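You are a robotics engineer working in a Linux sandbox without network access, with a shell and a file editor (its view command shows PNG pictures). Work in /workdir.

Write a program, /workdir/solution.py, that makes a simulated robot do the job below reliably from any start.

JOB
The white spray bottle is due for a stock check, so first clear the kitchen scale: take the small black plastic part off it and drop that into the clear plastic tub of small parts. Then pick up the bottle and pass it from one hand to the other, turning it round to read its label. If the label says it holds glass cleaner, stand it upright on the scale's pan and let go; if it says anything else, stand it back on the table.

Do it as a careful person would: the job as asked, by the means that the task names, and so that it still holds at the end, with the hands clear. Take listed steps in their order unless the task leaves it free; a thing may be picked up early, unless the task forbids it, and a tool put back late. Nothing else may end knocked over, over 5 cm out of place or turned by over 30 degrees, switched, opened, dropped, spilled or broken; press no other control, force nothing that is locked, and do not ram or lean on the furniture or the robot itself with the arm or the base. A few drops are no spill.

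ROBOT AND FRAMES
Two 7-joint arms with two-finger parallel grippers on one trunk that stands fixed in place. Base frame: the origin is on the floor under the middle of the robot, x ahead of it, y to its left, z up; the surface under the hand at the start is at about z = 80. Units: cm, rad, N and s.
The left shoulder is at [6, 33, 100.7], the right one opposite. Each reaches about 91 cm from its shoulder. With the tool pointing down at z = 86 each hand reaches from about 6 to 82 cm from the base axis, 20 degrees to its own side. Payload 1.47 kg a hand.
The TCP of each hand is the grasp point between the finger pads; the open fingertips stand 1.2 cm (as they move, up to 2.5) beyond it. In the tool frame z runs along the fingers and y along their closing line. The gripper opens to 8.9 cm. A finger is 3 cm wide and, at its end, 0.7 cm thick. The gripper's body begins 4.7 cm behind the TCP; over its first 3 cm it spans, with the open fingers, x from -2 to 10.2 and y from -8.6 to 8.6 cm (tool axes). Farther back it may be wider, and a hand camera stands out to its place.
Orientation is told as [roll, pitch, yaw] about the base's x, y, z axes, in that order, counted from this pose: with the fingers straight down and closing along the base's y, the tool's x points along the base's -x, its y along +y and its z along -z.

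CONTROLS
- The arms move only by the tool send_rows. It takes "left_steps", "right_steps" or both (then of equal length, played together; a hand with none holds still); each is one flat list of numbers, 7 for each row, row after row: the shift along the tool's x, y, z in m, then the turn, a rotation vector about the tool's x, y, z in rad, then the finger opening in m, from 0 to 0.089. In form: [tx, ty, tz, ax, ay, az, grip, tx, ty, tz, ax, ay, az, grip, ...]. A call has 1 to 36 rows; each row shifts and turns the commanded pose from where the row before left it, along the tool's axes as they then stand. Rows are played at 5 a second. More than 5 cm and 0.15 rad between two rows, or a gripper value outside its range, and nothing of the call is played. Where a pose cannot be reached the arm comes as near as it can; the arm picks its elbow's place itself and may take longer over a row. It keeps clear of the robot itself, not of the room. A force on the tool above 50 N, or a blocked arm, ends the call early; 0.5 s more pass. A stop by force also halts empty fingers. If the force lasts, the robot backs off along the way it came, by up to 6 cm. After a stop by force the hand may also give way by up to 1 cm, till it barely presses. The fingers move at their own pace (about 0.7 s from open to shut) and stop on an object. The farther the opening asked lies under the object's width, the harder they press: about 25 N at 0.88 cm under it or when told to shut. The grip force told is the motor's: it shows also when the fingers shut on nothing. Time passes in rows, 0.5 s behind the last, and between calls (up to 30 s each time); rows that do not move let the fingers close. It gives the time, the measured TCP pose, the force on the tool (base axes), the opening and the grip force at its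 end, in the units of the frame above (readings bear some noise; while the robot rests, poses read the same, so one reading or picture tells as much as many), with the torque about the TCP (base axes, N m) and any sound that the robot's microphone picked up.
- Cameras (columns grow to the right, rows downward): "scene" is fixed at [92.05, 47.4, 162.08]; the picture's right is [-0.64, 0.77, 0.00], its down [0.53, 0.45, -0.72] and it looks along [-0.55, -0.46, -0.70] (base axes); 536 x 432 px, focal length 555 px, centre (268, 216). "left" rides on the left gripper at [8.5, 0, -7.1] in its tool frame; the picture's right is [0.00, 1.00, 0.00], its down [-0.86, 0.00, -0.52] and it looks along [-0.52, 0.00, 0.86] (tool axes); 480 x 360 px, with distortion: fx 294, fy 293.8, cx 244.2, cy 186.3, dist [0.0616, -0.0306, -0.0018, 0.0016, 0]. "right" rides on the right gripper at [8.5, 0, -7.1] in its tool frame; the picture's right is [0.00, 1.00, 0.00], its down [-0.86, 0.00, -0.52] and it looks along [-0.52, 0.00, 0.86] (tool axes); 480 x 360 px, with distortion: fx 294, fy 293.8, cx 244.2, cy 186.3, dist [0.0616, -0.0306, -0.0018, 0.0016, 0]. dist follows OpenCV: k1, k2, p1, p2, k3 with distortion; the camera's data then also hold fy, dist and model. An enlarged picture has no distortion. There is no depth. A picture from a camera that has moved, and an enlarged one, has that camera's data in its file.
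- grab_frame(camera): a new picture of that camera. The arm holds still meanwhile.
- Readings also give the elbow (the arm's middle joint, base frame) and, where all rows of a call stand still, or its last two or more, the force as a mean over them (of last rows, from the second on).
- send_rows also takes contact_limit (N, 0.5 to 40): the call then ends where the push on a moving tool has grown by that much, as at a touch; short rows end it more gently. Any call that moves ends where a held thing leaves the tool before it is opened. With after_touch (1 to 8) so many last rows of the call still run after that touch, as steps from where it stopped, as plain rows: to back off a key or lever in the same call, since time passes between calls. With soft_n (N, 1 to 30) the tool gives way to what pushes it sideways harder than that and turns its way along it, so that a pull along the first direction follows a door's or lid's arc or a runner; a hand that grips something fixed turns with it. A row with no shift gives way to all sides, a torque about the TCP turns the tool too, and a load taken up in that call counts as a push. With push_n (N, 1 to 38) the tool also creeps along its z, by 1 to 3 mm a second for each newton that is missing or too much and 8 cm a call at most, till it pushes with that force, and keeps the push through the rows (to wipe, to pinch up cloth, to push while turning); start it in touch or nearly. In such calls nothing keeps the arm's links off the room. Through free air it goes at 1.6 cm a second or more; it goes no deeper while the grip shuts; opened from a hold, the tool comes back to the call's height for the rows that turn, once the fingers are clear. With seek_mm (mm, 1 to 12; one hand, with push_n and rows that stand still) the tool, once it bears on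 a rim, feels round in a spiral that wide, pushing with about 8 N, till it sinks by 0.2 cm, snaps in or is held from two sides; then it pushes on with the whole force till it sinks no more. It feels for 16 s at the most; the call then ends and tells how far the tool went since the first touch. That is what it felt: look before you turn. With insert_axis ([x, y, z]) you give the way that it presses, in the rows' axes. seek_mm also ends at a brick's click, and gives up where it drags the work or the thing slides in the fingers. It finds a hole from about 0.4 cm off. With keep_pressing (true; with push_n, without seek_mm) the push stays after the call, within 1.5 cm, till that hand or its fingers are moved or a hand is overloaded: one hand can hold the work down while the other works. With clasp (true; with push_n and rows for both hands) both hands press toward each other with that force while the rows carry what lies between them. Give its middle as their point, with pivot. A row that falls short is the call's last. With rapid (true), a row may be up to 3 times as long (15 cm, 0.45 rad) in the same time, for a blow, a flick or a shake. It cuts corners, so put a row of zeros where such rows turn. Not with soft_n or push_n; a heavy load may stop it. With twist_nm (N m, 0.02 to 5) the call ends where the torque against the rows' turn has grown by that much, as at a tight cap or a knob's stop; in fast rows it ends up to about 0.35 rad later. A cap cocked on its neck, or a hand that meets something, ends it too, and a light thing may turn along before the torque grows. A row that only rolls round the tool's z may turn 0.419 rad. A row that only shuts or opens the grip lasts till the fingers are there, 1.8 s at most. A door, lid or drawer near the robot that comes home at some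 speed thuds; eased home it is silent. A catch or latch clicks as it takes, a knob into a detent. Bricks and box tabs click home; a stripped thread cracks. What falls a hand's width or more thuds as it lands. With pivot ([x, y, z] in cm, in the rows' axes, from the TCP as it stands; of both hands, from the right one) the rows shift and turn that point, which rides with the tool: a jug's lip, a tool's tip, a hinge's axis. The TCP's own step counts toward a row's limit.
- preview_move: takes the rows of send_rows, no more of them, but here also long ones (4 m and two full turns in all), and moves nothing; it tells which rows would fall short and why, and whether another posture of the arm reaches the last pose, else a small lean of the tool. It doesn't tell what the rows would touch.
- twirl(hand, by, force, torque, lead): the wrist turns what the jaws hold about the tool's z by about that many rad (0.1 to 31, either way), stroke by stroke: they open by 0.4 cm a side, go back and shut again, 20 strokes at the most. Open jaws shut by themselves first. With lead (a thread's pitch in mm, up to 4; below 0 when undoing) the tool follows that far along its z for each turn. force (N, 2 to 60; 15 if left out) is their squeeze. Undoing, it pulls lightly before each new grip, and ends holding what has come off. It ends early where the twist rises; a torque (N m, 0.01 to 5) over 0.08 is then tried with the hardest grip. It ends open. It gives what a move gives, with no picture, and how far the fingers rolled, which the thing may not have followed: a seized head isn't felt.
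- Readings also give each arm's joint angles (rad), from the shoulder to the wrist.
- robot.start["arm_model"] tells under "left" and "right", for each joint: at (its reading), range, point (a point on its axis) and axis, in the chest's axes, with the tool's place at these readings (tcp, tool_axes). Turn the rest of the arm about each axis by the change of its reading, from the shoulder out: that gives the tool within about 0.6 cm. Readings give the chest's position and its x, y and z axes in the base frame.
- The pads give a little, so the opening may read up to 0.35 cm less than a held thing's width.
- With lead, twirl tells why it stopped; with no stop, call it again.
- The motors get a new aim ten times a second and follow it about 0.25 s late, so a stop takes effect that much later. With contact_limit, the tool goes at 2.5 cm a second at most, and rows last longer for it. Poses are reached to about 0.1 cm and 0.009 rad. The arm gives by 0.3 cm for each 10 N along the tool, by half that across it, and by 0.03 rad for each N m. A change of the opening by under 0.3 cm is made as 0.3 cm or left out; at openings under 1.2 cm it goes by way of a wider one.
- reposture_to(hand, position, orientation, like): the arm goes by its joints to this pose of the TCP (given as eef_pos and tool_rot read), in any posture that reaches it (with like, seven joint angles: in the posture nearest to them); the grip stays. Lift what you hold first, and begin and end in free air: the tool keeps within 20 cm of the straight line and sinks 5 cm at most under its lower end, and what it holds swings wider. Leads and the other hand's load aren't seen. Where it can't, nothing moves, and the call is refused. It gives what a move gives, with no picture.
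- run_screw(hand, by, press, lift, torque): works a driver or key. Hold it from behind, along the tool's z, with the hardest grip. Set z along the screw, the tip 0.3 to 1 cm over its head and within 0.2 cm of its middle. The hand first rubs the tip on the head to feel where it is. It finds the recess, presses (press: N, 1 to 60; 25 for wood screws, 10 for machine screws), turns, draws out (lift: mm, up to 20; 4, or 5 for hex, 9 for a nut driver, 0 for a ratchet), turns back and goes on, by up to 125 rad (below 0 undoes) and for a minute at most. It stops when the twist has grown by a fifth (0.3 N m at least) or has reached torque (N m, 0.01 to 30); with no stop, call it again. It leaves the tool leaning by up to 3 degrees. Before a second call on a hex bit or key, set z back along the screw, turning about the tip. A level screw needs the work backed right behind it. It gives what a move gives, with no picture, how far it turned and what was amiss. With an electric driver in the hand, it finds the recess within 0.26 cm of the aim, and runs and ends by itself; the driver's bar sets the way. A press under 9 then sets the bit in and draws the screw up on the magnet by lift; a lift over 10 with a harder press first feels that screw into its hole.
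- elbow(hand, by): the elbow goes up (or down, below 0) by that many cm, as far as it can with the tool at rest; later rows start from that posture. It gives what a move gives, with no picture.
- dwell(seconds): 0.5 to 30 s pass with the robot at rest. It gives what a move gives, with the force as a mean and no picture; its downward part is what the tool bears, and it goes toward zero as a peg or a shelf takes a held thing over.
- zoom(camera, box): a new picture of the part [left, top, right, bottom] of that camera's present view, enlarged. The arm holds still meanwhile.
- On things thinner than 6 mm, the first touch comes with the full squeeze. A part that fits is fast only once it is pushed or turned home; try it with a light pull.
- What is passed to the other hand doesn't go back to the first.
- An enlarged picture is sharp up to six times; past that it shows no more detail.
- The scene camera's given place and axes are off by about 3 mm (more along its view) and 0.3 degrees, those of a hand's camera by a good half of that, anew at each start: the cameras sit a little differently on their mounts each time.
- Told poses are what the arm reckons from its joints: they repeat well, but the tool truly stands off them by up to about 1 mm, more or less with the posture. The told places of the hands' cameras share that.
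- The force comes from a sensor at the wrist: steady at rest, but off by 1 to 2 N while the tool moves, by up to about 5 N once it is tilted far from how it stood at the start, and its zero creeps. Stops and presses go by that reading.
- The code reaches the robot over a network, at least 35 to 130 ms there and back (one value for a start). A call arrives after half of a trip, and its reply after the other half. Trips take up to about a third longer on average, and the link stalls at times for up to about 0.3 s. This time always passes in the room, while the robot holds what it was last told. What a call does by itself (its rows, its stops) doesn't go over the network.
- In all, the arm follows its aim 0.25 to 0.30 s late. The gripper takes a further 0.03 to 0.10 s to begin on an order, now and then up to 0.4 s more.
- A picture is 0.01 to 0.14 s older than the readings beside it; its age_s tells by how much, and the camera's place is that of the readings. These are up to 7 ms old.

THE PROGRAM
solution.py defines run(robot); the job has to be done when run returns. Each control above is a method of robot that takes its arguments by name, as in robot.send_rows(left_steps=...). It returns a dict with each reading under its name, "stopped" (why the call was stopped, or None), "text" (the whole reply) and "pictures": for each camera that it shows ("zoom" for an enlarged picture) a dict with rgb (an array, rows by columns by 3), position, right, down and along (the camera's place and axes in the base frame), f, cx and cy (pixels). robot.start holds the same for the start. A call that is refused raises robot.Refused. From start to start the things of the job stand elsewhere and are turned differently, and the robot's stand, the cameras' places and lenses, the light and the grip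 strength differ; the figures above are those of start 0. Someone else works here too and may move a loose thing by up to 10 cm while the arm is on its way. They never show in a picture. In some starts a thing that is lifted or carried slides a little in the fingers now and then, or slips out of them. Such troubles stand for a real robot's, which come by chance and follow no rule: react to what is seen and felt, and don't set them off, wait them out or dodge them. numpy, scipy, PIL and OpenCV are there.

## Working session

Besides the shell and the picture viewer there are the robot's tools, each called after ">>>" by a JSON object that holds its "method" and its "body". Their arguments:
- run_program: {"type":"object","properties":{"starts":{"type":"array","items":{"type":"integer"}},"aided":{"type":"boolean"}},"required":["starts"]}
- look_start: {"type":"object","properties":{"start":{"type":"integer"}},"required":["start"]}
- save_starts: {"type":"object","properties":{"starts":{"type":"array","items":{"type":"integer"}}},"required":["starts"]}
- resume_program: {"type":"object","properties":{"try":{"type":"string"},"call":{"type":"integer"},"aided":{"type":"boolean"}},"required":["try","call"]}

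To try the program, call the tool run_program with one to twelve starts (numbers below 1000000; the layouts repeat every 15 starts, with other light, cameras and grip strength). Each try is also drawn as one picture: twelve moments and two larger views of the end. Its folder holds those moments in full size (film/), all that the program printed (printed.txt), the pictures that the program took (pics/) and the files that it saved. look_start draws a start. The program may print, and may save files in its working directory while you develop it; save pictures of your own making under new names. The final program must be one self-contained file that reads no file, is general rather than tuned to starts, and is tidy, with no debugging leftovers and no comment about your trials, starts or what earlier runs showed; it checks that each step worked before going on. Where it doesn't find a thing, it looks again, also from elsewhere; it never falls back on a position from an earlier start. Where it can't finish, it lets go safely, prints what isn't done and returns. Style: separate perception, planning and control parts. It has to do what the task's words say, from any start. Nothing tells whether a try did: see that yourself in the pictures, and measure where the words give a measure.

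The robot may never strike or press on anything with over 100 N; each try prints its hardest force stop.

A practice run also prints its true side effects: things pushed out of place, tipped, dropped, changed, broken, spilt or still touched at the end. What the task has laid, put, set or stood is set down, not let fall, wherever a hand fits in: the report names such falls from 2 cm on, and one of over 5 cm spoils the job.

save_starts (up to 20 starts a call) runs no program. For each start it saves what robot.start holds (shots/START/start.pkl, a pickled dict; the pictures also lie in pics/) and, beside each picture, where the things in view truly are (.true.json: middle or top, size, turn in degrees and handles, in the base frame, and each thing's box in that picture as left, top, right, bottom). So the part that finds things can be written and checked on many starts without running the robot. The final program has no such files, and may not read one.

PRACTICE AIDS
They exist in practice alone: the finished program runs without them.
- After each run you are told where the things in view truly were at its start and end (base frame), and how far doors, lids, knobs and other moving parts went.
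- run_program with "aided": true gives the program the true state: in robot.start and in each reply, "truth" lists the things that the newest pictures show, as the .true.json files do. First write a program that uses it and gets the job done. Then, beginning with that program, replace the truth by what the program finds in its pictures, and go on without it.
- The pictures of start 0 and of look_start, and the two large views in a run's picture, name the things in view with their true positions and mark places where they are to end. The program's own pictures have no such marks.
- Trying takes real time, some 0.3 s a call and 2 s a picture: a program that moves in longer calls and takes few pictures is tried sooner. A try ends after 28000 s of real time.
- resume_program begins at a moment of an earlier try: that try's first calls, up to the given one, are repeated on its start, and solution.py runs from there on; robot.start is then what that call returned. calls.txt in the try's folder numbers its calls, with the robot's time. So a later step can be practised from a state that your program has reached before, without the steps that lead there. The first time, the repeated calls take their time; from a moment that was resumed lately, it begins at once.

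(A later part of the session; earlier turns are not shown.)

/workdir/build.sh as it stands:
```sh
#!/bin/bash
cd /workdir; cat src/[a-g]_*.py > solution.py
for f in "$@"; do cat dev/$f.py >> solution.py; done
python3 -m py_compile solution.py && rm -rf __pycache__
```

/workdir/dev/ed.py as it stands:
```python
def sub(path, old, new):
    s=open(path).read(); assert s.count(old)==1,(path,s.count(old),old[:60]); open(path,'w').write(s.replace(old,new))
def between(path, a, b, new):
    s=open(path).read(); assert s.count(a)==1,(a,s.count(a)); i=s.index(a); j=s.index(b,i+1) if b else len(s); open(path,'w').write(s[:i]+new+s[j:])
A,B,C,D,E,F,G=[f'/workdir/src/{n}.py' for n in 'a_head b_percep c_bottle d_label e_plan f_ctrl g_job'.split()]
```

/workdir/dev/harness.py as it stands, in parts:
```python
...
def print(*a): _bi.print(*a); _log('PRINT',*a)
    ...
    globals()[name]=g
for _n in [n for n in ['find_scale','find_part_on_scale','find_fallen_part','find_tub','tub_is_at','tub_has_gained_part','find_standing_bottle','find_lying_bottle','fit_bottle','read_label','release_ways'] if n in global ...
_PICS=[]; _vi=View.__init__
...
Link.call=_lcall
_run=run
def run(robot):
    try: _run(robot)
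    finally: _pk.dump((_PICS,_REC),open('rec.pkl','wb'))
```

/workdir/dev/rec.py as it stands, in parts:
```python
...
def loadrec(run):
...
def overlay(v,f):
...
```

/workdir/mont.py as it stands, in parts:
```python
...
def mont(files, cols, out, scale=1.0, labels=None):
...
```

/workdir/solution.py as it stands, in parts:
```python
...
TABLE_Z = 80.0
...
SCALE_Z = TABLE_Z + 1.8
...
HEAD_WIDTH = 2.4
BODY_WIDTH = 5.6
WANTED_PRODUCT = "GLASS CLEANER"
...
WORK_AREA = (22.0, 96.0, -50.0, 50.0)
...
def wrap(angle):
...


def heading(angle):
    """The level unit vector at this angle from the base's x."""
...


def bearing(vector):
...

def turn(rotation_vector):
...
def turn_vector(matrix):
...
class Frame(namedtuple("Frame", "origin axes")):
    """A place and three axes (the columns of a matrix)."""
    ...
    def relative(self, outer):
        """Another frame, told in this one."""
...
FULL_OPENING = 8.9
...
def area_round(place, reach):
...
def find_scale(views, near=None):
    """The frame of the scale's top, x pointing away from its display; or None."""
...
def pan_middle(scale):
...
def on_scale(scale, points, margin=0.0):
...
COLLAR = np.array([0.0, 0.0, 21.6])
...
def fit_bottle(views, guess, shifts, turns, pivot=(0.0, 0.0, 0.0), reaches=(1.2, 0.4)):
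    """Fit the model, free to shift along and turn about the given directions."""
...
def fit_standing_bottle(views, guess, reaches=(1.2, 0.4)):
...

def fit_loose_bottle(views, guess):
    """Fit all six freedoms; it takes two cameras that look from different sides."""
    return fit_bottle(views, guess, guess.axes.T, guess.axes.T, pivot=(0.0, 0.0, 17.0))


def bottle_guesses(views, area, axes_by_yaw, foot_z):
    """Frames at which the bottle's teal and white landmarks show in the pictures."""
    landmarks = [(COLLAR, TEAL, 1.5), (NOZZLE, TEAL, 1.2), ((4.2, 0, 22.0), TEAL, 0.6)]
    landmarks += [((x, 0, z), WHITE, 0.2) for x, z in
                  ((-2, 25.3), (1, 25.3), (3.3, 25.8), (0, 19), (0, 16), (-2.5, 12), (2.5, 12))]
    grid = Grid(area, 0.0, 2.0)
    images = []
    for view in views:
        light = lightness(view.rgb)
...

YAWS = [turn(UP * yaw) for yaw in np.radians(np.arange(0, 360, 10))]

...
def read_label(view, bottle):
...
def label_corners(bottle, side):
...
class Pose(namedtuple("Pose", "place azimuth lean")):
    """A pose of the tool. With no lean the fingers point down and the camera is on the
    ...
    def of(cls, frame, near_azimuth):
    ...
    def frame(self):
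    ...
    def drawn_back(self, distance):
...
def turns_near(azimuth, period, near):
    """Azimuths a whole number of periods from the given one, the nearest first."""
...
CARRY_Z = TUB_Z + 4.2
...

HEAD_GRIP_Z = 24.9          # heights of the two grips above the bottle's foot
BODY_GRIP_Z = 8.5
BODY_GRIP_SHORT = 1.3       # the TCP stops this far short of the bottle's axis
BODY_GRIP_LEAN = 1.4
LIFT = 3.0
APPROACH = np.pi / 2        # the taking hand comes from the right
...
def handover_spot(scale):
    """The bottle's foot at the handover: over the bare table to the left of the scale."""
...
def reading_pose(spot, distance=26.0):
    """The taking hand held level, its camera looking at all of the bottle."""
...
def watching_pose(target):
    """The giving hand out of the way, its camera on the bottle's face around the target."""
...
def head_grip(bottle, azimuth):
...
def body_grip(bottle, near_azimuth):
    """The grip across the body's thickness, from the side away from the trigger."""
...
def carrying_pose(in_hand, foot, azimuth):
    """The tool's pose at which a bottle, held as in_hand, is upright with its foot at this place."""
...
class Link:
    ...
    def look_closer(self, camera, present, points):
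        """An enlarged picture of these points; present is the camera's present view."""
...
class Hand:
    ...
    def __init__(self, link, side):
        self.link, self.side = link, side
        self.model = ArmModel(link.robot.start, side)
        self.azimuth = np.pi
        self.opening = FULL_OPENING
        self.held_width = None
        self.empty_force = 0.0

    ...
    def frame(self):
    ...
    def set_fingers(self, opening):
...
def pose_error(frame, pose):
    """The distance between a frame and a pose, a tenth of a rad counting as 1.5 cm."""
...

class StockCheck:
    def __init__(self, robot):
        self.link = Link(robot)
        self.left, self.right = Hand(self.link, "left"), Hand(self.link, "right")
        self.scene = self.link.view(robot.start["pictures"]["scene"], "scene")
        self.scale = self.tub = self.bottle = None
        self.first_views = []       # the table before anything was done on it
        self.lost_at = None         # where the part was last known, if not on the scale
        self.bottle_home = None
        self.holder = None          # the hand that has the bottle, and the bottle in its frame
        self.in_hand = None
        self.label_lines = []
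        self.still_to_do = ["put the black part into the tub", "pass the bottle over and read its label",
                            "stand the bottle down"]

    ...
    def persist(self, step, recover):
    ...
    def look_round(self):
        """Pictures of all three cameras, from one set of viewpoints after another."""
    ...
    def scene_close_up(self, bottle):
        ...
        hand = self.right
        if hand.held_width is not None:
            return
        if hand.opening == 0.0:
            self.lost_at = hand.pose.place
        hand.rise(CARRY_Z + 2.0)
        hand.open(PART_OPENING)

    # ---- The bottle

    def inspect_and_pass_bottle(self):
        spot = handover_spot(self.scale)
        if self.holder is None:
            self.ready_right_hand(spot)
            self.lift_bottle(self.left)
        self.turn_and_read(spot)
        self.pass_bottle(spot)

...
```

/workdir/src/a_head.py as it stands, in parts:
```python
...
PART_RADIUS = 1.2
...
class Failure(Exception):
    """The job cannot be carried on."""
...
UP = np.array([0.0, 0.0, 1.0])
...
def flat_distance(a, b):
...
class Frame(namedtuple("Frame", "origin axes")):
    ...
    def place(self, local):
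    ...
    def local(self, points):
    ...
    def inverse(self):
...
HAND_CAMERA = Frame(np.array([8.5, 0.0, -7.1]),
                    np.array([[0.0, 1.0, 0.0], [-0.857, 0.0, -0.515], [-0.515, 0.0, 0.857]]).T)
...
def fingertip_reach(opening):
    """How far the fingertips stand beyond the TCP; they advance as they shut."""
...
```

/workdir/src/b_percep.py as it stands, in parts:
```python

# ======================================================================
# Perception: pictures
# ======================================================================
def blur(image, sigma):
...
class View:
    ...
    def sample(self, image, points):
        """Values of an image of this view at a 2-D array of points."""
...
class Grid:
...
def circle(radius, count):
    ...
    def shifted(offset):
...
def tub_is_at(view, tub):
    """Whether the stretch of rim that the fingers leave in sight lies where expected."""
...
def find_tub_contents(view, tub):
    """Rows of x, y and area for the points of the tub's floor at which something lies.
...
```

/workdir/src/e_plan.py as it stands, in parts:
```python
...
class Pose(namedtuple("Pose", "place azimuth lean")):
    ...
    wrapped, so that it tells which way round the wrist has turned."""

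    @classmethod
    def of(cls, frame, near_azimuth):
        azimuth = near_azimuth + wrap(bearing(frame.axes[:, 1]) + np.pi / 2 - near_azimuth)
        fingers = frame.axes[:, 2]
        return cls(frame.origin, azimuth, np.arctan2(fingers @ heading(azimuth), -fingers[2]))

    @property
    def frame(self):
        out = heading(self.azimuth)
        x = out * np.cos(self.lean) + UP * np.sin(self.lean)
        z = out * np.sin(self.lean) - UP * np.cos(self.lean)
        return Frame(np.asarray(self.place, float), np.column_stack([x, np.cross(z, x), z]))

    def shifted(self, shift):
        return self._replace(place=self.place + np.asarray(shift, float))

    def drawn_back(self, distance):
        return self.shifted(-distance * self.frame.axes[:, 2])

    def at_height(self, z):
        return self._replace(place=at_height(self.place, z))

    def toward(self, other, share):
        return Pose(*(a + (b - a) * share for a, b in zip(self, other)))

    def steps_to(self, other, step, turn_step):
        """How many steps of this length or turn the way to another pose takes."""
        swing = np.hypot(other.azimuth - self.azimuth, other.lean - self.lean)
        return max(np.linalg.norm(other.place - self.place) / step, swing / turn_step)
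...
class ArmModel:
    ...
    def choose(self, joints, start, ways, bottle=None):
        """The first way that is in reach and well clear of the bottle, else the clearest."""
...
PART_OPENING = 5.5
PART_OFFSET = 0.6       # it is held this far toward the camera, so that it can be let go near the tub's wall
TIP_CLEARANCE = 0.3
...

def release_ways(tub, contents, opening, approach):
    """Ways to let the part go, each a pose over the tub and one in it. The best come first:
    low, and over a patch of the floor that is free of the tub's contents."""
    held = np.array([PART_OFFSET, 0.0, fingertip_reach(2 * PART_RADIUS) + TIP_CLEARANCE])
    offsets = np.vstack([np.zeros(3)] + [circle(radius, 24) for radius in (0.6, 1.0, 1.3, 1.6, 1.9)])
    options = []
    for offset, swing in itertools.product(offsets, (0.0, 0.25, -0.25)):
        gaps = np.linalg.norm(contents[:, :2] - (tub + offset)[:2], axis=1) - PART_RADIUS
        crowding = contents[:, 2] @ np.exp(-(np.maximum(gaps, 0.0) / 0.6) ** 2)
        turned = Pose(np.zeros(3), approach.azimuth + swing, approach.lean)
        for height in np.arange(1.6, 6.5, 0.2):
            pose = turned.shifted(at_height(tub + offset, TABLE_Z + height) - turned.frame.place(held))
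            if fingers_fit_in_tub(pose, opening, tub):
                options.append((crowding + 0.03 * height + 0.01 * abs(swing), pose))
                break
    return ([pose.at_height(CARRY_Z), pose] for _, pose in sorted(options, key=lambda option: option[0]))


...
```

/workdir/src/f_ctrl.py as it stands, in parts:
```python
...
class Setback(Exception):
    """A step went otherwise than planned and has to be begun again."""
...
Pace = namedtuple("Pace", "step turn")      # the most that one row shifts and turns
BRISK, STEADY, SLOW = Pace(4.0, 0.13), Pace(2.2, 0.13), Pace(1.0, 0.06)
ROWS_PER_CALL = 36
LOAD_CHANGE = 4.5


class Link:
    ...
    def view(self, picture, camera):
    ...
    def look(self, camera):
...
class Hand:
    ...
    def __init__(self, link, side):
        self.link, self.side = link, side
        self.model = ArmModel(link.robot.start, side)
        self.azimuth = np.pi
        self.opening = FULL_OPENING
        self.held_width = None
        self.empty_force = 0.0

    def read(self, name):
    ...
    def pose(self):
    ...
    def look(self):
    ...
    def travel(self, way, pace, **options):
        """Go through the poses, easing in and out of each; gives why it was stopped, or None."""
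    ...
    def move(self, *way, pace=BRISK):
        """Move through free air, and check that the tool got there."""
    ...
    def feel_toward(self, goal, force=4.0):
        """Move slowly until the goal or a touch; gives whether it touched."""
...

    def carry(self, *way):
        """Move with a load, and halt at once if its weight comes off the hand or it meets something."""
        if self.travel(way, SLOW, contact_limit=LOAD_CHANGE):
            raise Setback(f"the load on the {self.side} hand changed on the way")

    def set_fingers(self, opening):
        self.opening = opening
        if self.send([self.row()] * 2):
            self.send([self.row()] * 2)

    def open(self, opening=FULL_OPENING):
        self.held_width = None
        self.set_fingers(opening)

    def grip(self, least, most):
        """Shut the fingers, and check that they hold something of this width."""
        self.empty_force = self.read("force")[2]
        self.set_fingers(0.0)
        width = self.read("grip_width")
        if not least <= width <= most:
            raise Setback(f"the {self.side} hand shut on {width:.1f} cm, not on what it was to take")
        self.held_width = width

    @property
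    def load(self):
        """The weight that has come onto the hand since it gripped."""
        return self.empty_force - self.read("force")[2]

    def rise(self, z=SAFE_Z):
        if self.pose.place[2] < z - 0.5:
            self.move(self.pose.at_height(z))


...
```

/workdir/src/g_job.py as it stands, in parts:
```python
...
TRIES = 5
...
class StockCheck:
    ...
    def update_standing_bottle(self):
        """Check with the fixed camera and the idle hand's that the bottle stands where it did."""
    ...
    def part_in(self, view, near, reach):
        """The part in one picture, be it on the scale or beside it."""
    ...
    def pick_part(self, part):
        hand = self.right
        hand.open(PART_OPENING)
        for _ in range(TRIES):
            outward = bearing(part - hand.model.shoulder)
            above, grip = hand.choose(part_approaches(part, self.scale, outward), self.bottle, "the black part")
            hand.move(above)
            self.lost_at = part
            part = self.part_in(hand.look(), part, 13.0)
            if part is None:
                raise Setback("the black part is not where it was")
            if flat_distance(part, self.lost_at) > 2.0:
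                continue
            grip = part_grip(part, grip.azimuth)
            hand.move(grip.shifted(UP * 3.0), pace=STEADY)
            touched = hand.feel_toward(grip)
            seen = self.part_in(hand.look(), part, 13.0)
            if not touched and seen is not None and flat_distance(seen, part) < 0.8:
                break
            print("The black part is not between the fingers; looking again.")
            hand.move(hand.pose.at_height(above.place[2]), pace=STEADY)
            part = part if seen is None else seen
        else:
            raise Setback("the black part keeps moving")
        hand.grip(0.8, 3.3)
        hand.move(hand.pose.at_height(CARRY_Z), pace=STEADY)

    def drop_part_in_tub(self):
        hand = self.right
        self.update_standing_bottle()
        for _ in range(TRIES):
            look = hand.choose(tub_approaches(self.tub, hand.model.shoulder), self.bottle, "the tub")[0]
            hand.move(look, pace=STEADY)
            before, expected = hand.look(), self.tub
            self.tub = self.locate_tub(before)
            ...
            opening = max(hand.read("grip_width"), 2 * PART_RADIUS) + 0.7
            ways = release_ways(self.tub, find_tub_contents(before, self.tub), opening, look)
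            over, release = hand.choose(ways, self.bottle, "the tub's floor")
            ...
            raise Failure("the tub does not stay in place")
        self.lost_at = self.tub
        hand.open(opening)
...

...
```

View /workdir/view/a.png

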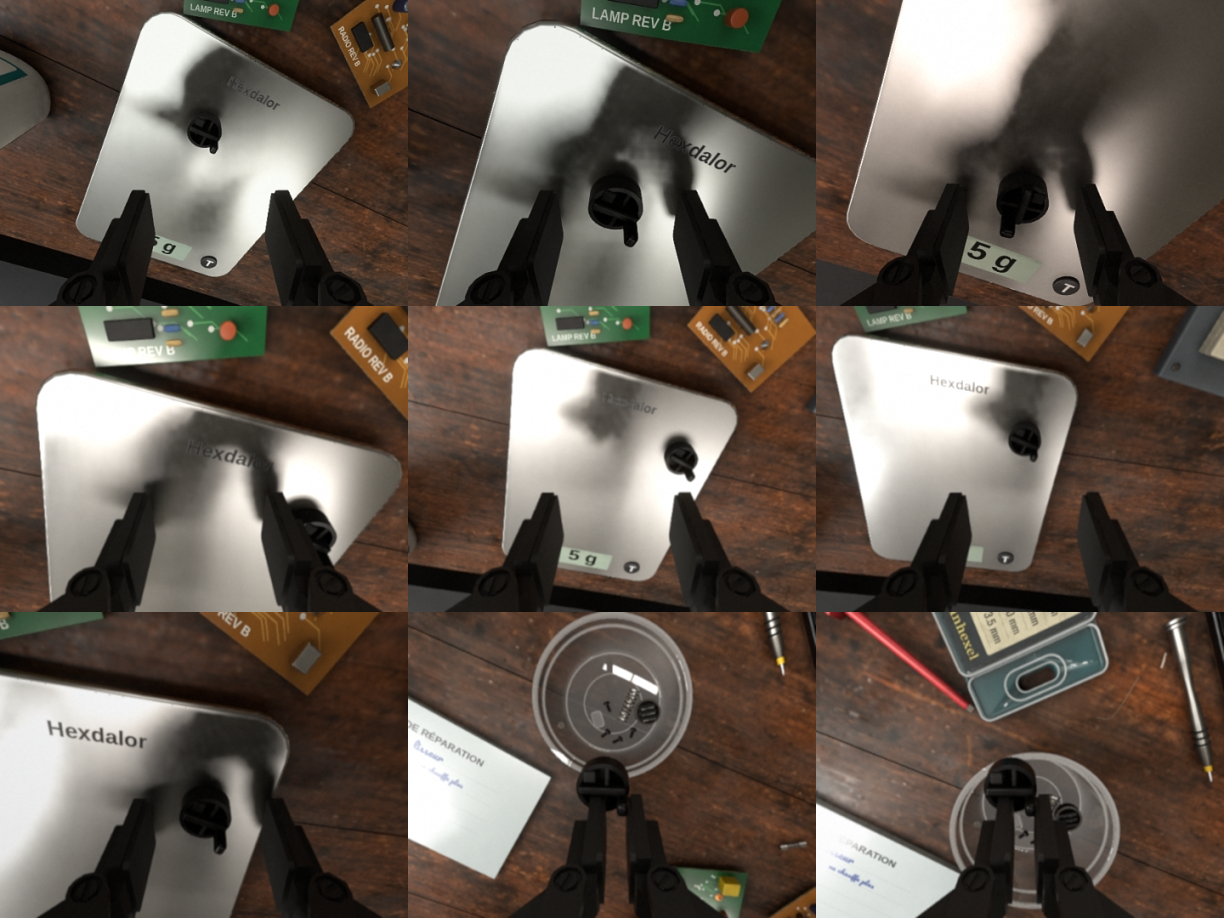

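```bash
cd /workdir && python - <<'E'
exec(open('/workdir/dev/rec.py').read())
import os
for run in sorted(glob.glob('runs/01[01]_start*')):
    run=os.path.basename(run); V,R=loadrec(run)
    rs=[r for r in R if r[0]=='find_tub' and len(r[1][0])==1]
    r=rs[0]; v=r[1][0][0]; tool=v.camera.carry(HAND_CAMERA.inverse())
    level=blur(np.log(v.rgb.max(axis=-1)+12),1.0)
    fl=np.percentile(level[v.clear==0],30)
    xs=np.arange(-1.5,4.6,0.3)
    prof=np.median(v.sample(level,tool.place([[(x,y,2.45) for y in (-0.3,0,0.3)] for x in xs])),axis=1)-fl
    T=tool.local(r[3]['swivel housing']['centre'])
    print(run[-8:],T,f'{fl:.1f}',' '.join(f'{int(round(p*10)):2d}' for p in prof))
print(xs)
E
```

```text
0_start0 [-0.21 -0.04  2.07] 3.7 -6 -10 -6 -2 -10 -10 -11 -7 -6 -6 -5  3  5  6  6  6  5 13 11  6  8
0_start1 [ 0.14 -0.19  1.85] 3.6 -10 -9 -8 -10 -8 -10 -7 -5 -5 -5 -4  9  5  7  8  7  8  7  8  8  7
_start10 [0.2  0.05 1.68] 3.7 -9 -11 -7 -6 -11 -12 -10 -8 -6 -6 -4  4  6  5  6  5 14 12  7  8 11
0_start3 [-0.13 -0.17  1.69] 3.9 -5 -6 -4 -12 -7 -8 -9 -6 -6 -6  4  5  6  6  6  6  7 10  7  6 10
0_start4 [-0.32  0.05  1.56] 3.8 -3 -4 -12 -11 -10 -10 -5 -6 -5  3  5  4  6  6  6  6  7 11  7  6 11
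0_start5 [0.04 0.04 1.72] 3.8 -8 -4 -10 -12 -11 -10 -4 -4 -3 -3  8  7  7  7  7  7  8  7  7  8  8
0_start6 [-0.38 -0.05  1.67] 3.7 -5 -2 -9 -10 -10 -9 -5 -7 -6 -1  4  4  5  5  5  5  4 11  8  5  9
0_start7 [0.15 0.05 1.54] 3.5 -7 -7 -5 -6 -7 -8 -5 -7 -6 -5 -4  8  8  6  8  8  8  8 14 14  8
0_start8 [-0.24 -0.06  1.61] 3.7 -7 -8 -9 -8 -7 -8 -9 -6 -6 -4  3  6 11  7  6  9  7  7  7  8  8
0_start9 [0.16 0.08 1.7 ] 3.5 -9 -9 -5 -4 -9 -9 -9 -6 -5 -5  4  8  9  9  6  7  7  9  7 12 10
1_start0 [ 0.28 -0.06  2.21] 3.7  8  8 -6 -11 -6 -3 -10 -11 -11 -7 -5 -6 -1  5 13 10  6  6  9  8  7
_start11 [0.67 0.23 1.6 ] 4.1  6 -4 -14 -6 -5 -10 -13 -15 -14 -6 -6 -6  1  9 10  5  5  7  6  3  7
_start12 [ 1.82 -0.86  2.13] 3.6  9  9  9 10  8  8  8 -2 -10 -10 -1 -3 -9 -3 -1  0  2  9  9  7  9
_start13 [0.76 0.24 1.65] 3.6 -3 -11 -10 -8 -6 -5 -7 -3 -1 -3 -4 -4  5  6  8  8  4  8  8  9  9
_start14 [ 0.38 -0.08  1.65] 3.7 -10 -11 -6 -5 -10 -9 -5 -3 -4 -4 -3  5  7  7  7  7  7  8  7  7  8
1_start4 [ 0.37 -0.03  1.64] 3.8  1 -12 -11 -3 -5 -11 -12 -11 -6 -6 -6 -5  5  6 12 12  6  6 11  8  7
1_start7 [ 0.88 -0.02  1.57] 3.7  9  6 -5 -11 -7 -7 -8 -9 -5 -8 -4 -5 -4  8  8 14  7  7  8  9 13
1_start8 [ 0.53 -0.01  1.62] 3.7  3 -6 -9 -9 -9 -8 -7 -4 -8 -6 -4 -3  0  7  7  8  7  8  7  7  8
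1_start9 [0.76 0.06 1.68] 3.5  9  4 -8 -10 -6 -1 -9 -9 -9 -5 -5 -4  3  8  7  8 14  7  7  7  8
[-1.5 -1.2 -0.9 -0.6 -0.3  0.   0.3  0.6  0.9  1.2  1.5  1.8  2.1  2.4  2.7  3.   3.3  3.6  3.9  4.2  4.5]
```

```bash
cd /workdir && python - <<'E'
exec(open('dev/ed.py').read())
sub(B,'''# ======================================================================
# Perception: the tub''','''def looks_black(view, points):
    """Which points look no lighter than the black fingers in a hand's picture."""
    level = blur(np.log(view.rgb.max(axis=-1) + 12.0), 1.0)
    return view.sample(level, points) < np.percentile(level[view.clear == 0], 30) + 0.1


def part_is_at(view, part):
    return looks_black(view, part + np.array([circle(0.3, 12), circle(0.7, 12)])).mean() > 0.75


def held_part_offset(view):
    """How far from the pads' middle toward the camera the held part sits, told by its edge."""
    tool = view.camera.carry(HAND_CAMERA.inverse())
    offsets = np.arange(-1.0, 4.6, 0.1)
    line = tool.place([[(x, y, fingertip_reach(2 * PART_RADIUS)) for y in (-0.3, 0.0, 0.3)] for x in offsets])
    stretches, count = ndimage.label(ndimage.median_filter(looks_black(view, line).mean(axis=1), 7) > 0.5)
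    if count == 0:
        return 0.0
    longest = np.argmax(np.bincount(stretches)[1:]) + 1
    return float(np.clip(offsets[stretches == longest].max() - PART_RADIUS - 0.15, -1.0, 2.5))


# ======================================================================
# Perception: the tub''')
sub(E,'PART_OFFSET = 0.6 ','PART_OFFSET = 0.5 ')
sub(E,'def release_ways(tub, contents, opening, approach):','def release_ways(tub, contents, part_offset, opening, approach):')
sub(E,'held = np.array([PART_OFFSET, 0.0','held = np.array([part_offset, 0.0')
between(G,'            seen = self.part_in(hand.look(), part, 13.0)','        else:\n            raise Setback("the black part keeps','''            if not touched and part_is_at(hand.look(), part):
                break
            print("The black part is not between the fingers; looking again.")
            hand.move(hand.pose.at_height(above.place[2]), pace=STEADY)
''')
between(G,'            ways = release_ways(','        self.lost_at = self.tub','''            contents = find_tub_contents(before, self.tub)
            ways = release_ways(self.tub, contents, held_part_offset(before), opening, look)
            over, release = hand.choose(ways, self.bottle, "the tub's floor")
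            hand.move(over, pace=STEADY)
            hand.feel_toward(release, force=2.5)
            low_enough = hand.pose.place[2] < release.place[2] + 1.0 + attempt
            if low_enough and tub_is_at(hand.look(), self.tub):
                break
            print("The fingers are not well in the tub; looking again.")
            hand.move(over, pace=STEADY)
        else:
            raise Failure("the fingers do not get into the tub")
''')
sub(G,'''        self.update_standing_bottle()
        for _ in range(TRIES):''','''        self.update_standing_bottle()
        for attempt in range(TRIES):''')
between(F,'    def carry(self','    def set_fingers','''    def carry(self, *way):
        """Move slowly with a heavy load. The hand halts whenever the force on it changes,
        and goes on only if it still bears the load and has met nothing."""
        for goal in way:
            for _ in range(MOST_HALTS):
                halted = self.travel([goal], SLOW, contact_limit=LOAD_CHANGE)
                if not self.bears_load:
                    raise Setback(f"the load has come off the {self.side} hand")
                if np.linalg.norm(self.added_force[:2]) > LOAD_CHANGE:
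                    raise Setback(f"the {self.side} hand's load has met something")
                if not halted:
                    break
            else:
                raise Setback(f"the {self.side} hand's load does not get through")

    def lower_load(self, depth):
        """Lower the load by this much at most, until what is under it bears it."""
        goal = self.pose.shifted(-depth * UP)
        for _ in range(MOST_HALTS):
            halted = self.bears_load and self.travel([goal], CREEPING, contact_limit=0.6 * self.weight)
            if not self.bears_load:
                return
            if not halted:
                break
        raise Setback(f"the {self.side} hand's load did not touch down")

''')
sub(F,'''        self.empty_force = self.read("force")[2]
''','''        self.empty_force = np.array(self.read("force"))
''')
between(F,'    @property\n    def load(self)','    def rise(','''    @property
    def added_force(self):
        """The force that has come onto the hand since it gripped."""
        return np.array(self.read("force")) - self.empty_force

    def weigh_load(self):
        self.weight = -self.added_force[2]
        if self.weight < LEAST_WEIGHT:
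            raise Setback(f"the {self.side} hand bears no load")

    @property
    def bears_load(self):
        return -self.added_force[2] > max(0.65 * self.weight, LEAST_WEIGHT)

''')
sub(F,'''        self.empty_force = 0.0
''','''        self.empty_force = np.zeros(3)
        self.weight = 0.0
''')
sub(F,'LOAD_CHANGE = 4.5\n','LOAD_CHANGE = 5.0\nLEAST_WEIGHT = 2.0\nMOST_HALTS = 15\n')
sub(F,'BRISK, STEADY, SLOW = Pace(4.0, 0.13), Pace(2.2, 0.13), Pace(1.0, 0.06)','BRISK, STEADY, SLOW, CREEPING = Pace(4.0, 0.13), Pace(2.2, 0.13), Pace(1.0, 0.08), Pace(0.25, 0.03)')
E
python - <<'E'
exec(open('/workdir/dev/rec.py').read())
import os
for run in sorted(glob.glob('runs/01[01]_start*')):
    run=os.path.basename(run); V,R=loadrec(run)
    r=[r for r in R if r[0]=='find_tub' and len(r[1][0])==1][0]; v=r[1][0][0]; tool=v.camera.carry(HAND_CAMERA.inverse())
    out=f"{run[-8:]} {held_part_offset(v):.2f} true {tool.local(r[3]['swivel housing']['centre'])[0]:.2f} |"
    for r in R:
        if r[0]=='find_part_on_scale' and len(r[1][0])==1:
            v=r[1][0][0]; tool=v.camera.carry(HAND_CAMERA.inverse())
            if tool.origin[2]<86:
                p=at_height(r[3]['swivel housing']['centre'],82.45); e=at_height(tool.place([0.5 if '011' in run else 0,0,0]),82.45)
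                out+=f" {looks_black(v,e+np.array([circle(0.3,12),circle(0.7,12)])).mean():.2f} (off {flat_distance(p,e):.1f})"
    print(out)
E
```

```text
0_start0 0.25 true -0.21 | 0.92 (off 0.3)
0_start1 0.25 true 0.14 | 0.88 (off 0.1)
_start10 0.25 true 0.20 | 1.00 (off 0.3)
0_start3 0.05 true -0.13 | 1.00 (off 0.3)
0_start4 -0.25 true -0.32 | 0.92 (off 0.3)
0_start5 -0.05 true 0.04 | 0.92 (off 0.3)
0_start6 -0.15 true -0.38 | 0.96 (off 0.4)
0_start7 0.15 true 0.15 | 0.96 (off 0.3)
0_start8 0.05 true -0.24 | 1.00 (off 0.3)
0_start9 0.05 true 0.16 | 1.00 (off 0.2)
1_start0 0.75 true 0.28 | 0.96 (off 0.3)
_start11 0.65 true 0.67 | 1.00 (off 0.4)
_start12 1.85 true 1.82 | 0.00 (off 5.3) 0.96 (off 0.3)
_start13 0.55 true 0.76 | 0.88 (off 0.2) 0.79 (off 0.5) 0.88 (off 0.5) 0.83 (off 0.3) 0.92 (off 0.5) 0.75 (off 0.2)
_start14 0.35 true 0.38 | 1.00 (off 0.5)
1_start4 0.55 true 0.37 | 0.92 (off 0.1)
1_start7 0.85 true 0.88 | 1.00 (off 0.2) 1.00 (off 0.4)
1_start8 0.75 true 0.53 | 1.00 (off 0.1)
1_start9 0.65 true 0.76 | 1.00 (off 0.3)
```

```bash
cd /workdir && python - <<'E'
exec(open('dev/ed.py').read())
sub(B,'circle(0.7, 12)])).mean() > 0.75','circle(0.7, 12)])).mean() > 0.55')
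# ---- perception of a lying bottle
between(C,'def fit_loose_bottle','def bottle_guesses','''def fit_lying_bottle(views, guess, reaches=(1.2, 0.4)):
    """It lies on a face, but its head or foot may rest on something."""
    return fit_bottle(views, guess, np.eye(3)[:2], [UP, guess.axes[:, 0]], (0.0, 0.0, 6.0), reaches)


''')
between(C,'YAWS = [turn',None,'''STANDING = [turn(UP * yaw) for yaw in np.radians(np.arange(0, 360, 10))]
LYING = [axes @ turn((roll, 0.0, 0.0)) for roll in (-np.pi / 2, np.pi / 2) for axes in STANDING]


def search_bottle(views, area, postures, foot_z, fitter):
    rough = [fitter(views, guess, reaches=(1.2,)) for guess in bottle_guesses(views, area, postures, foot_z)]
    return fitter(views, max(rough, key=lambda fit: fit.score).frame)


def find_standing_bottle(views, area=WORK_AREA, foot_z=TABLE_Z):
    """The frame of the bottle if it stands upright at this height, else None."""
    fit = search_bottle(views, area, STANDING, foot_z, fit_standing_bottle)
    return fit.frame if fit.trusted else None


def find_bottle(views, area, scale):
    """The frame of the bottle, whether it stands on the table or the scale or lies; or None."""
    on_table = search_bottle(views, area, STANDING, TABLE_Z, fit_standing_bottle)
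    on_pan = search_bottle(views, area_round(scale.origin, 12.0), STANDING, SCALE_Z, fit_standing_bottle)
    fits = [on_pan if on_scale(scale, on_pan.frame.origin) and on_pan.score > on_table.score else on_table,
            search_bottle(views, area, LYING, TABLE_Z + BODY_WIDTH / 2 + 0.1, fit_lying_bottle)]
    best = max(fits, key=lambda fit: fit.score)
    return best.frame if best.trusted else None
''')
# ---- planning
sub(E,'BODY_GRIP_Z = 8.5\n','BODY_GRIP_Z = 8.5\nNECK_GRIP_Z = 19.0\nNECK_OPENING = 5.0\n')
sub(E,"# heights of the two grips","# heights of the grips")
open(E,'a').write('''

def raising_way(bottle, azimuth, lean, swing):
    """Poses that take a lying bottle by its neck and tip it up over the edge of its foot,
    turning it by swing about the vertical meanwhile."""
    grip = Pose(bottle.place(UP * NECK_GRIP_Z), azimuth, lean).drawn_back(1.0)
    edge = bottle.place((0.0, -np.sign(bottle.axes[2, 1]) * BODY_WIDTH / 2, 0.0))
    hinge = np.cross(bottle.axes[:, 2], UP)
    hinge *= bottle.tilt / np.linalg.norm(hinge)
    way = [grip]
    for share in np.linspace(0.0, 1.0, 7)[1:]:
        rotation = turn(UP * swing * share ** 2) @ turn(hinge * share)
        tool = Frame(edge + UP * share + rotation @ (grip.place - edge), rotation @ grip.frame.axes)
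        way.append(Pose.of(tool, way[-1].azimuth))
    return way


def raising_choices(bottle, near_azimuth):
    """Azimuth, lean and swing for raising_way; the hand leans over the head as far as its camera lets it."""
    headward = bearing(bottle.axes[:, 2])
    for swing in (0.0, 0.7, -0.7, 1.4, -1.4, 2.1, -2.1):
        for azimuth in turns_near(headward, np.pi, near_azimuth)[:3]:
            leans = (-0.3, 0.0) if np.cos(azimuth - headward) > 0 else (0.6, 0.3, 0.0)
            yield from ((azimuth, lean, swing) for lean in leans)


def approaching(way, distance):
    """A way, led in by a pose to look from."""
    return [way[0].drawn_back(distance), *way]
''')
between(G,'    # ---- The bottle\n','def run(robot)','''    # ---- Taking up the bottle

    def locate_bottle(self, hand):
        """Find the bottle with this hand's camera and the fixed one, else by further looks."""
        self.scene = self.link.look("scene")
        bottle = find_bottle([self.scene, hand.look()], area_round(self.bottle.origin, 20.0), self.scale)
        if bottle is None:
            found = (find_bottle(views, WORK_AREA, self.scale) for views in self.look_round())
            bottle = next(filter(None, found), None)
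            self.make_room_for(hand)
        if bottle is None:
            raise Failure("could not find the bottle")
        self.bottle = bottle

    def make_room_for(self, hand):
        other = self.left if hand is self.right else self.right
        other.rise()
        other.move(PARKING_POSES[other.side])

    def bottle_stays(self, hand, tolerance):
        """Measure the resting bottle anew; gives whether it is where it was."""
        was, view = self.bottle, hand.look()
        fit = fit_lying_bottle([view], was) if is_lying(was) else fit_standing_bottle([view], was)
        now = fit.frame if fit.trusted else find_bottle(
            [view, self.link.look("scene")], area_round(was.origin, 16.0), self.scale)
        if now is None or is_lying(now) != is_lying(was):
            raise Setback("the bottle is not where it was")
        self.bottle = now
        change = was.relative(now)
        return np.linalg.norm(change.place(COLLAR) - COLLAR) < tolerance and \\
            np.linalg.norm(turn_vector(change.axes)) < 0.2 * tolerance

    def lift_bottle(self, hand):
        """Take the standing bottle by its head from above and lift it off."""
        for _ in range(TRIES):
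            grips = (head_grip(self.bottle, azimuth)
                     for azimuth in turns_near(self.bottle.yaw, np.pi, hand.pose.azimuth))
            above, grip = hand.choose((approaching([grip], 10.0) for grip in grips), what="the bottle's head")
            hand.rise(above.place[2])
            hand.move(above)
            if self.bottle_stays(hand, 1.5):
                grip = head_grip(self.bottle, turns_near(self.bottle.yaw, np.pi, grip.azimuth)[0])
                hand.move(grip.drawn_back(5.0), pace=STEADY)
                touched = hand.feel_toward(grip)
                if self.bottle_stays(hand, 0.9) and not touched:
                    break
                print("The bottle's head is not between the fingers; looking again.")
                hand.move(hand.pose.at_height(above.place[2]), pace=STEADY)
        else:
            raise Setback("the bottle keeps moving")
        hand.grip(HEAD_WIDTH - 0.6, HEAD_WIDTH + 1.1)
        self.note_grip(hand, self.bottle)
        hand.move(hand.pose.shifted(UP * LIFT), pace=SLOW)
        hand.weigh_load()

    def stand_fallen_bottle_up(self, hand):
        """Tip the lying bottle up by its neck, and stand it on the bare table."""
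        print("The bottle has fallen over; standing it up.")
        self.make_room_for(hand)
        hand.rise(TABLE_Z + 22.0)
        hand.open(NECK_OPENING)
        for _ in range(TRIES):
            choices = raising_choices(self.bottle, hand.pose.azimuth)
            above, grip, *_, upright = hand.choose(
                (approaching(raising_way(self.bottle, *choice), 12.0) for choice in choices),
                what="the bottle's neck")
            hand.move(above)
            if self.bottle_stays(hand, 0.8):
                break
        azimuth = turns_near(bearing(self.bottle.axes[:, 2]), np.pi, grip.azimuth)[0]
        grip, *arc = raising_way(self.bottle, azimuth, grip.lean, upright.azimuth - azimuth)
        hand.move(grip.drawn_back(6.0), pace=STEADY)
        if hand.feel_toward(grip) and pose_error(hand.frame, grip) > 1.2:
            raise Setback("the fingers do not get round the bottle's neck")
        hand.grip(2.2, 4.2)
        self.note_grip(hand, self.bottle)
        hand.move(*arc, arc[-1].shifted(UP * 2.0), pace=SLOW)
        hand.weigh_load()
        self.measure_held_bottle([hand.look(), self.scene_close_up(self.held_bottle())])
        self.carry_bottle(at_height(handover_spot(self.scale), TABLE_Z))
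        self.set_bottle_down()

    # ---- The bottle in the hand

    def note_grip(self, hand, bottle):
        self.holder = hand
        self.in_hand = self.as_gripped = hand.frame.relative(bottle)

    def held_bottle(self):
        return self.holder.frame.carry(self.in_hand)

    def measure_held_bottle(self, views):
        """Find how far the bottle has slid and swung between the pads."""
        tool = self.holder.frame
        fit = fit_bottle(views, self.held_bottle(), tool.axes[:, ::2].T, tool.axes[:, 1],
                         pivot=self.in_hand.local(np.zeros(3)), reaches=(2.4, 1.2, 0.4))
        if fit.trusted:
            self.in_hand = tool.relative(fit.frame)

    def renew_worn_grip(self):
        """Put the bottle down if it has slid too far in the fingers, so that it is taken anew."""
        slide = np.linalg.norm(self.in_hand.inverse().origin - self.as_gripped.inverse().origin)
        if slide > (1.8 if self.holder.held_width < BODY_WIDTH - 1.5 else 4.0):
            self.set_bottle_down_nearby()
            raise Setback("the bottle slid too far in the fingers")

    def turn_bottle(self, spot, yaw, period):
        """Bring the held bottle upright over the spot, its nozzle at this yaw or a period from it."""
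        hand = self.holder
        azimuth = hand.pose.azimuth + wrap(yaw - self.held_bottle().yaw)
        ways = ([carrying_pose(self.in_hand, spot, a)] for a in turns_near(azimuth, period, hand.pose.azimuth))
        hand.carry(*hand.choose(ways, what="turn the bottle"))

    def carry_bottle(self, goal):
        """Bring the held bottle upright to a little above the goal."""
        hand = self.holder
        height = SCALE_Z + 1.5
        raised = carrying_pose(self.in_hand, at_height(self.held_bottle().origin, height), hand.pose.azimuth)
        ways = ([raised, carrying_pose(self.in_hand, at_height(goal, height), raised.azimuth + swing)]
                for swing in (0.0, -0.3, 0.3, -0.6, 0.6, -1.2, 1.2))
        raised, there = hand.choose(ways, what="the bottle's place")
        hand.move(raised, pace=SLOW)
        hand.weigh_load()
        hand.carry(there)

    def set_bottle_down(self):
        """Lower the bottle until the surface bears it, let go, and draw the hand away."""
        hand = self.holder
        hand.lower_load(self.held_bottle().origin[2] - TABLE_Z + 1.5)
        self.bottle = self.held_bottle()
        hand.open(FULL_OPENING if hand.held_width > BODY_WIDTH - 1.5 else NECK_OPENING)
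        self.holder = None
        hand.move(hand.pose.drawn_back(6.0), pace=SLOW)
        hand.move(hand.pose.drawn_back(11.0).shifted(UP * 5.0), pace=STEADY)

    def set_bottle_down_nearby(self):
        """Set the bottle down where it is, unless that is on the scale's edge."""
        foot = self.held_bottle().origin
        if on_scale(self.scale, foot, margin=6.0):
            self.carry_bottle(at_height(handover_spot(self.scale), TABLE_Z))
        self.set_bottle_down()

    # ---- Reading the label and passing the bottle over

    def inspect_and_pass_bottle(self):
        if self.passed:
            return
        spot = handover_spot(self.scale)
        if self.holder is None:
            self.locate_bottle(self.left)
            self.bottle_home = self.bottle_home or self.bottle
            if is_lying(self.bottle):
                self.stand_fallen_bottle_up(self.left)
                self.locate_bottle(self.left)
            self.ready_right_hand(spot)
            self.left.open()
            self.lift_bottle(self.left)
        self.turn_and_read(spot)
        self.pass_bottle(spot)

    def ready_right_hand(self, spot):
        hand = self.right
        readies = [reading_pose(spot, distance) for distance in (34.0, 42.0)]
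        ways = [[ready] for ready in readies if hand.pose.lean > 1.2]
        ways += [[Pose(ready.place + UP * rise, 0.8, 0.6), ready] for ready in readies for rise in (0, 8, 16)]
        hand.move(*hand.choose(ways, self.bottle, "its place for the handover"))
        hand.open()

    def turn_and_read(self, spot):
        """Show both faces of the bottle to the right hand's camera."""
        self.turn_bottle(spot, APPROACH + np.pi / 2, np.pi)
        self.right.move(reading_pose(spot))
        self.read_face(self.right)
        self.turn_bottle(spot, self.held_bottle().yaw + np.pi, 2 * np.pi)
        self.read_face(self.right)

    def read_face(self, reader):
        view = reader.look()
        self.measure_held_bottle([view])
        bottle = self.held_bottle()
        side = np.sign(bottle.local(view.camera.origin)[1])
        close_up = self.link.look_closer(reader.side, view, label_corners(bottle, side))
        self.label_lines += [line for line in read_label(close_up, bottle) if line not in self.label_lines]
        self.renew_worn_grip()

    def is_wanted_product(self):
        return any(WANTED_PRODUCT in line for line in self.label_lines)

    def pass_bottle(self, spot):
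        giver, taker = self.left, self.right
        self.turn_bottle(spot, APPROACH, 2 * np.pi)
        self.measure_held_bottle([taker.look(), giver.look(), self.scene_close_up(self.held_bottle())])
        self.renew_worn_grip()
        grip = body_grip(self.held_bottle(), APPROACH)
        taker.move(grip.drawn_back(12.0), grip.drawn_back(6.0), pace=STEADY)
        if taker.feel_toward(grip, force=3.0) and pose_error(taker.frame, grip) > 1.0:
            raise Setback("the taking hand met the bottle too early")
        if not giver.bears_load:
            raise Setback("the load has come off the left hand")
        taker.grip(BODY_WIDTH - 0.9, BODY_WIDTH + 0.6)
        self.note_grip(taker, self.held_bottle())
        self.passed = True
        giver.open(6.0)
        giver.move(giver.pose.drawn_back(9.0), pace=STEADY)

    # ---- Standing the bottle down

    def stand_bottle(self):
        hand = self.right
        goal = pan_middle(self.scale) if self.is_wanted_product() else at_height(self.bottle_home.origin, TABLE_Z)
        if self.holder is None:
            self.make_room_for(hand)
            self.locate_bottle(hand)
            if is_lying(self.bottle):
                self.stand_fallen_bottle_up(hand)
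                self.locate_bottle(hand)
            hand.open()
            self.lift_bottle(hand)
        elif hand.pose.lean > 1.0:
            self.left.move(watching_pose((goal + self.held_bottle().origin) / 2))
        for attempt in range(TRIES):
            views = [self.left.look(), hand.look(), self.link.look("scene")]
            self.measure_held_bottle(views)
            self.renew_worn_grip()
            if self.is_wanted_product():
                self.scale = find_scale(views, self.scale) or self.scale
                goal = pan_middle(self.scale)
            bottle = self.held_bottle()
            if attempt > 0 and flat_distance(bottle.origin, goal) < 1.2 and bottle.tilt < 0.05:
                break
            self.carry_bottle(goal)
        self.set_bottle_down()
        self.check_bottle_stands(goal)

    def check_bottle_stands(self, goal):
        views = [self.left.look(), self.right.look(), self.link.look("scene")]
        bottle = find_standing_bottle(views, area_round(goal, 8.0), goal[2])
        if bottle is None or flat_distance(bottle.origin, goal) > 3.0:
            raise Setback("the bottle does not stand where it should")

    # ---- After setbacks

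    def free_hands(self):
        """After a setback with the bottle: hands that do not hold it well open and draw away."""
        hand = self.holder
        if hand is not None:
            keeps_body = hand.held_width is not None and hand.read("grip_width") > BODY_WIDTH - 1.5
            if not (keeps_body or hand.held_width is not None and hand.bears_load):
                self.bottle, self.holder = self.held_bottle(), None
        for hand in (self.right, self.left):
            if hand is not self.holder:
                hand.open(max(hand.opening, hand.read("grip_width") + 2.5))
                hand.move(hand.pose.drawn_back(10.0), pace=STEADY)

    def let_go_safely(self):
        """Put down what is held, and get the hands clear."""
        if self.holder is not None:
            self.set_bottle_down_nearby()
        elif self.right.held_width is not None:
            self.right.feel_toward(self.right.pose.at_height(TABLE_Z + 2.0))
            self.right.open(self.right.held_width + 0.8)
            self.right.rise(CARRY_Z + 5.0)


''')
sub(G,'''        self.in_hand = None
''','''        self.in_hand = self.as_gripped = None
        self.passed = False
''')
sub(G,'''

class StockCheck:''','''PARKING_POSES = {"left": Pose(np.array([30.0, 48.0, 122.0]), np.pi, 0.0),
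                 "right": Pose(np.array([42.0, -38.0, 118.0]), 0.8, 0.6)}


class StockCheck:''')
sub(C,'def search_bottle','''def is_lying(bottle):
    return bottle.tilt > 1.0


def search_bottle''')
sub(F,'''        self.held_width = None
        self.set_fingers(opening)''','''        self.held_width = None
        self.set_fingers(min(opening, FULL_OPENING))''')
sub('dev/harness.py',"'find_lying_bottle'","'find_bottle','part_is_at','held_part_offset'")
sub('dev/harness.py','''_run=run
''','''_run=run
import os as _os
''')
open('dev/harness.py','a').write('\n#HOOK\n')
open('build.sh','w').write('''#!/bin/bash
cd /workdir; cat src/[a-g]_*.py > solution.py
if [ "$1" = harness ]; then cat dev/harness.py >> solution.py; if [ -n "$2" ]; then cat dev/$2.py >> solution.py; fi; fi
python -m py_compile solution.py && wc -l solution.py
''')
E
cat > dev/hook_held.py <<'E'
# resume with the bottle hanging in the left hand
def _truth_frame(t):
    y=np.radians(t['yaw'])+np.pi; return Frame.level(np.array(t['centre'])-0.22*heading(y)-[0,0,13.5],y)
_st0=_pk.load(open('/workdir/shots/0/start.pkl','rb'))
def _hook_run(self):
    self.scale=Frame.level([48,-15,81.8],0); self.still_to_do.pop(0)
    self.link.look('scene')
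    self.left.azimuth=np.pi+wrap(self.left.pose.azimuth-np.pi-1.5)+1.5; self.right.azimuth=np.pi/2
    self.bottle=self.bottle_home=_truth_frame(_TRUTH['spray bottle'])
    self.left.opening=0.0; self.left.held_width=2.39; self.left.weight=7.9
    self.note_grip(self.left,self.bottle)
    self.persist(self.inspect_and_pass_bottle, self.free_hands)
    self.persist(self.stand_bottle, self.free_hands)
StockCheck.run=_hook_run
_si=StockCheck.__init__
def _init(self,robot):
    robot.start.setdefault('arm_model',_st0['arm_model'])
    robot.start.setdefault('pictures',{}); robot.start['pictures'].setdefault('scene',_st0['pictures']['scene'])
    _si(self,robot)
StockCheck.__init__=_init
E
./build.sh harness hook_held; python - <<'E'
exec(open('/workdir/dev/rec.py').read())
V,R=loadrec('010_start0'); t=time.time()
f=find_bottle(V[15:17],area_round([45,9],20),Frame.level([48,-15,81.8],0)); print(f,f.place([0,0,13.5]),np.degrees(f.tilt),time.time()-t)
mont([overlay(v,f) for v in V[15:17]],2,'view/a.png',1)
E
```

```text
1771 solution.pyTraceback (most recent call last):
  File "<stdin>", line 3, in <module>
AttributeError: 'NoneType' object has no attribute 'place'
```

View /workdir/view/a.png

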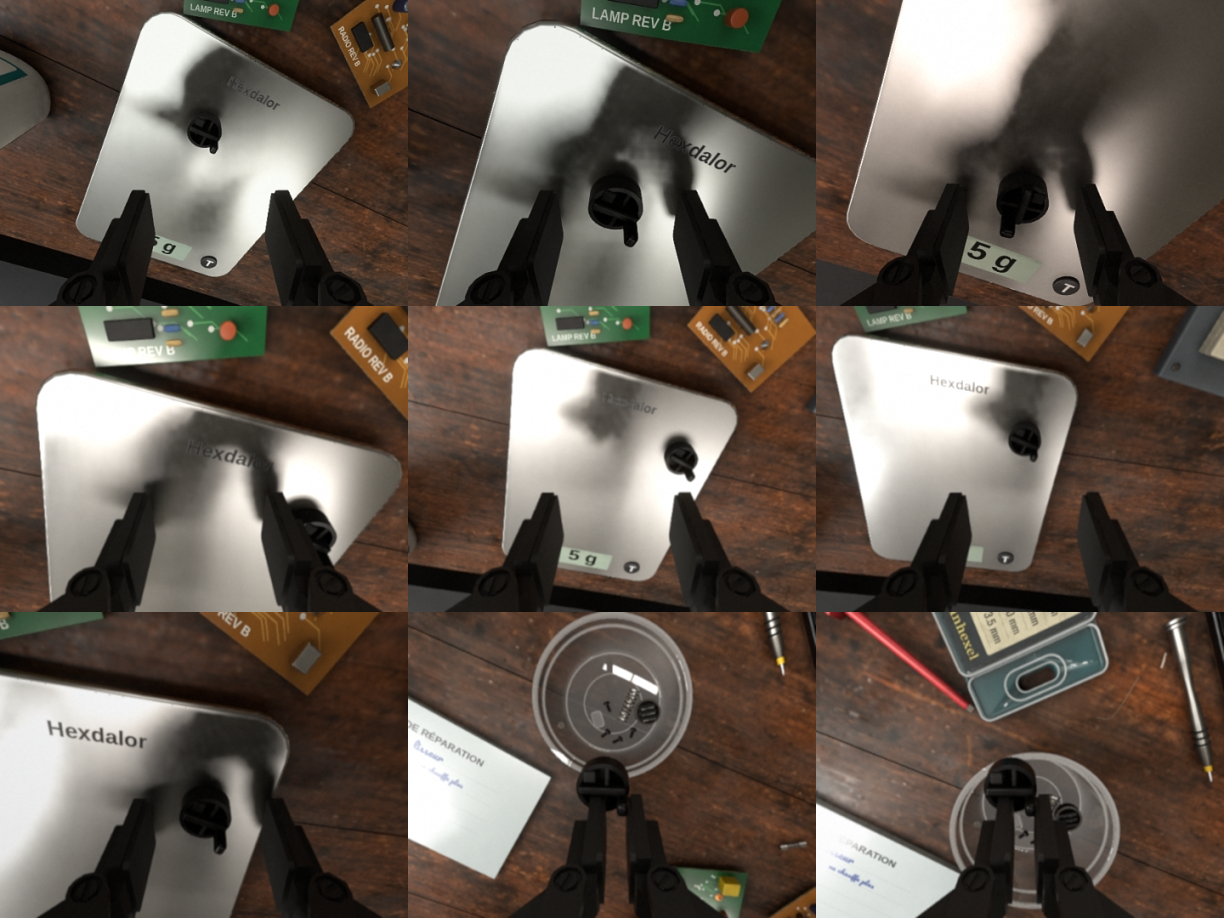

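>>> {"method": "resume_program", "body": {"try": "runs/010_start0", "call": 35, "aided": true}}

```text
start 0: the program ran to its end; ended at 144 s after 53 calls; force stops 0; side effects: none; picture: runs/012_start0/film.png
truly, at the start (base frame, cm): swivel housing middle [47.7, -18.8, 82.9], turned -74.0 degrees; plastic tub middle [74.2, 2.3, 82.4], turned -137.0 degrees; spray bottle middle [49.8, 29.1, 93.5], turned 121.0 degrees; kitchen scale pan top [49.8, -15.0, 81.8], turned -90.0 degrees; spray bottle trigger middle [51.7, 25.9, 102.5], turned to -0.0 degrees (shut 0.0, open 20.0); kitchen scale tare button middle [39.4, -20.5, 81.9], slid to -0.0 (shut 0.0, open 0.2); kitchen scale middle [48.0, -15.0, 80.9], turned -90.0 degrees; rechargeable battery middle [60.8, 22.6, 82.8], turned -15.0 degrees; rechargeable battery middle [61.0, 24.8, 82.8], turned -38.0 degrees; lamp driver board middle [62.5, -11.0, 80.9], turned -71.0 degrees; rechargeable battery middle [61.1, 26.9, 82.8], turned -61.0 degrees
truly, at the end (base frame, cm): swivel housing middle [75.6, 3.0, 81.5], turned -64.0 degrees; plastic tub middle [74.3, 2.4, 82.4], turned -137.0 degrees; spray bottle middle [49.7, -14.6, 95.3], turned -89.0 degrees; kitchen scale pan top [49.8, -15.0, 81.8], turned -90.0 degrees; terminal block middle [62.5, -34.0, 81.3], turned -97.0 degrees; spray bottle trigger middle [49.6, -10.9, 104.3], turned to -0.0 degrees (shut 0.0, open 20.0); kitchen scale tare button middle [39.4, -20.5, 81.9], slid to -0.0 (shut 0.0, open 0.2); cleaning brush middle [61.5, -48.0, 81.7], turned -78.0 degrees; kitchen scale middle [48.0, -15.0, 80.9], turned -90.0 degrees; radio board middle [63.5, -21.5, 80.9], turned -114.0 degrees; lid middle [71.0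, -45.0, 84.7], turned -120.0 degrees; stripped cable end middle [73.1, -30.7, 82.0], turned -70.0 degrees; flux jar middle [71.0, -45.0, 82.5], turned -120.0 degrees; cable lug block middle [74.0, -33.0, 81.2], turned -70.0 degrees; lamp driver board middle [62.5, -11.0, 80.9], turned -71.0 degrees; sooted glass fuse middle [69.6, -15.8, 80.3], turned -55.0 degrees
truly, parts that move: spray bottle trigger turns from 0 (shut) to 20 (open) degrees: -0 at the start, -0 to -0 on the way, -0 at the end; kitchen scale tare button slides from 0 (shut) to 2 (open) mm: -0 at the start, -0 to -0 on the way, -0 at the end; slotted terminal screw turns from 0 (shut) to 340 (open) degrees: 0 at the start, 0 to 0 on the way, 0 at the end; cross-head terminal screw turns from 0 (shut) to 340 (open) degrees: 0 at the start, 0 to 0 on the way, 0 at the end; pouch zip slides from 0 (shut) to 110 (open) mm: 0 at the start, 0 to 0 on the way, 0 at the end; bit case lid turns from 0 (shut) to 150 (open) degrees: -0 at the start, -0 to -0 on the way, -0 at the end; bit case latch turns from 0 (shut) to 75 (open) degrees: 0 at the start, 0 to 0 on the way, 0 at the end
Trying again: the load has come off the left hand.
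```

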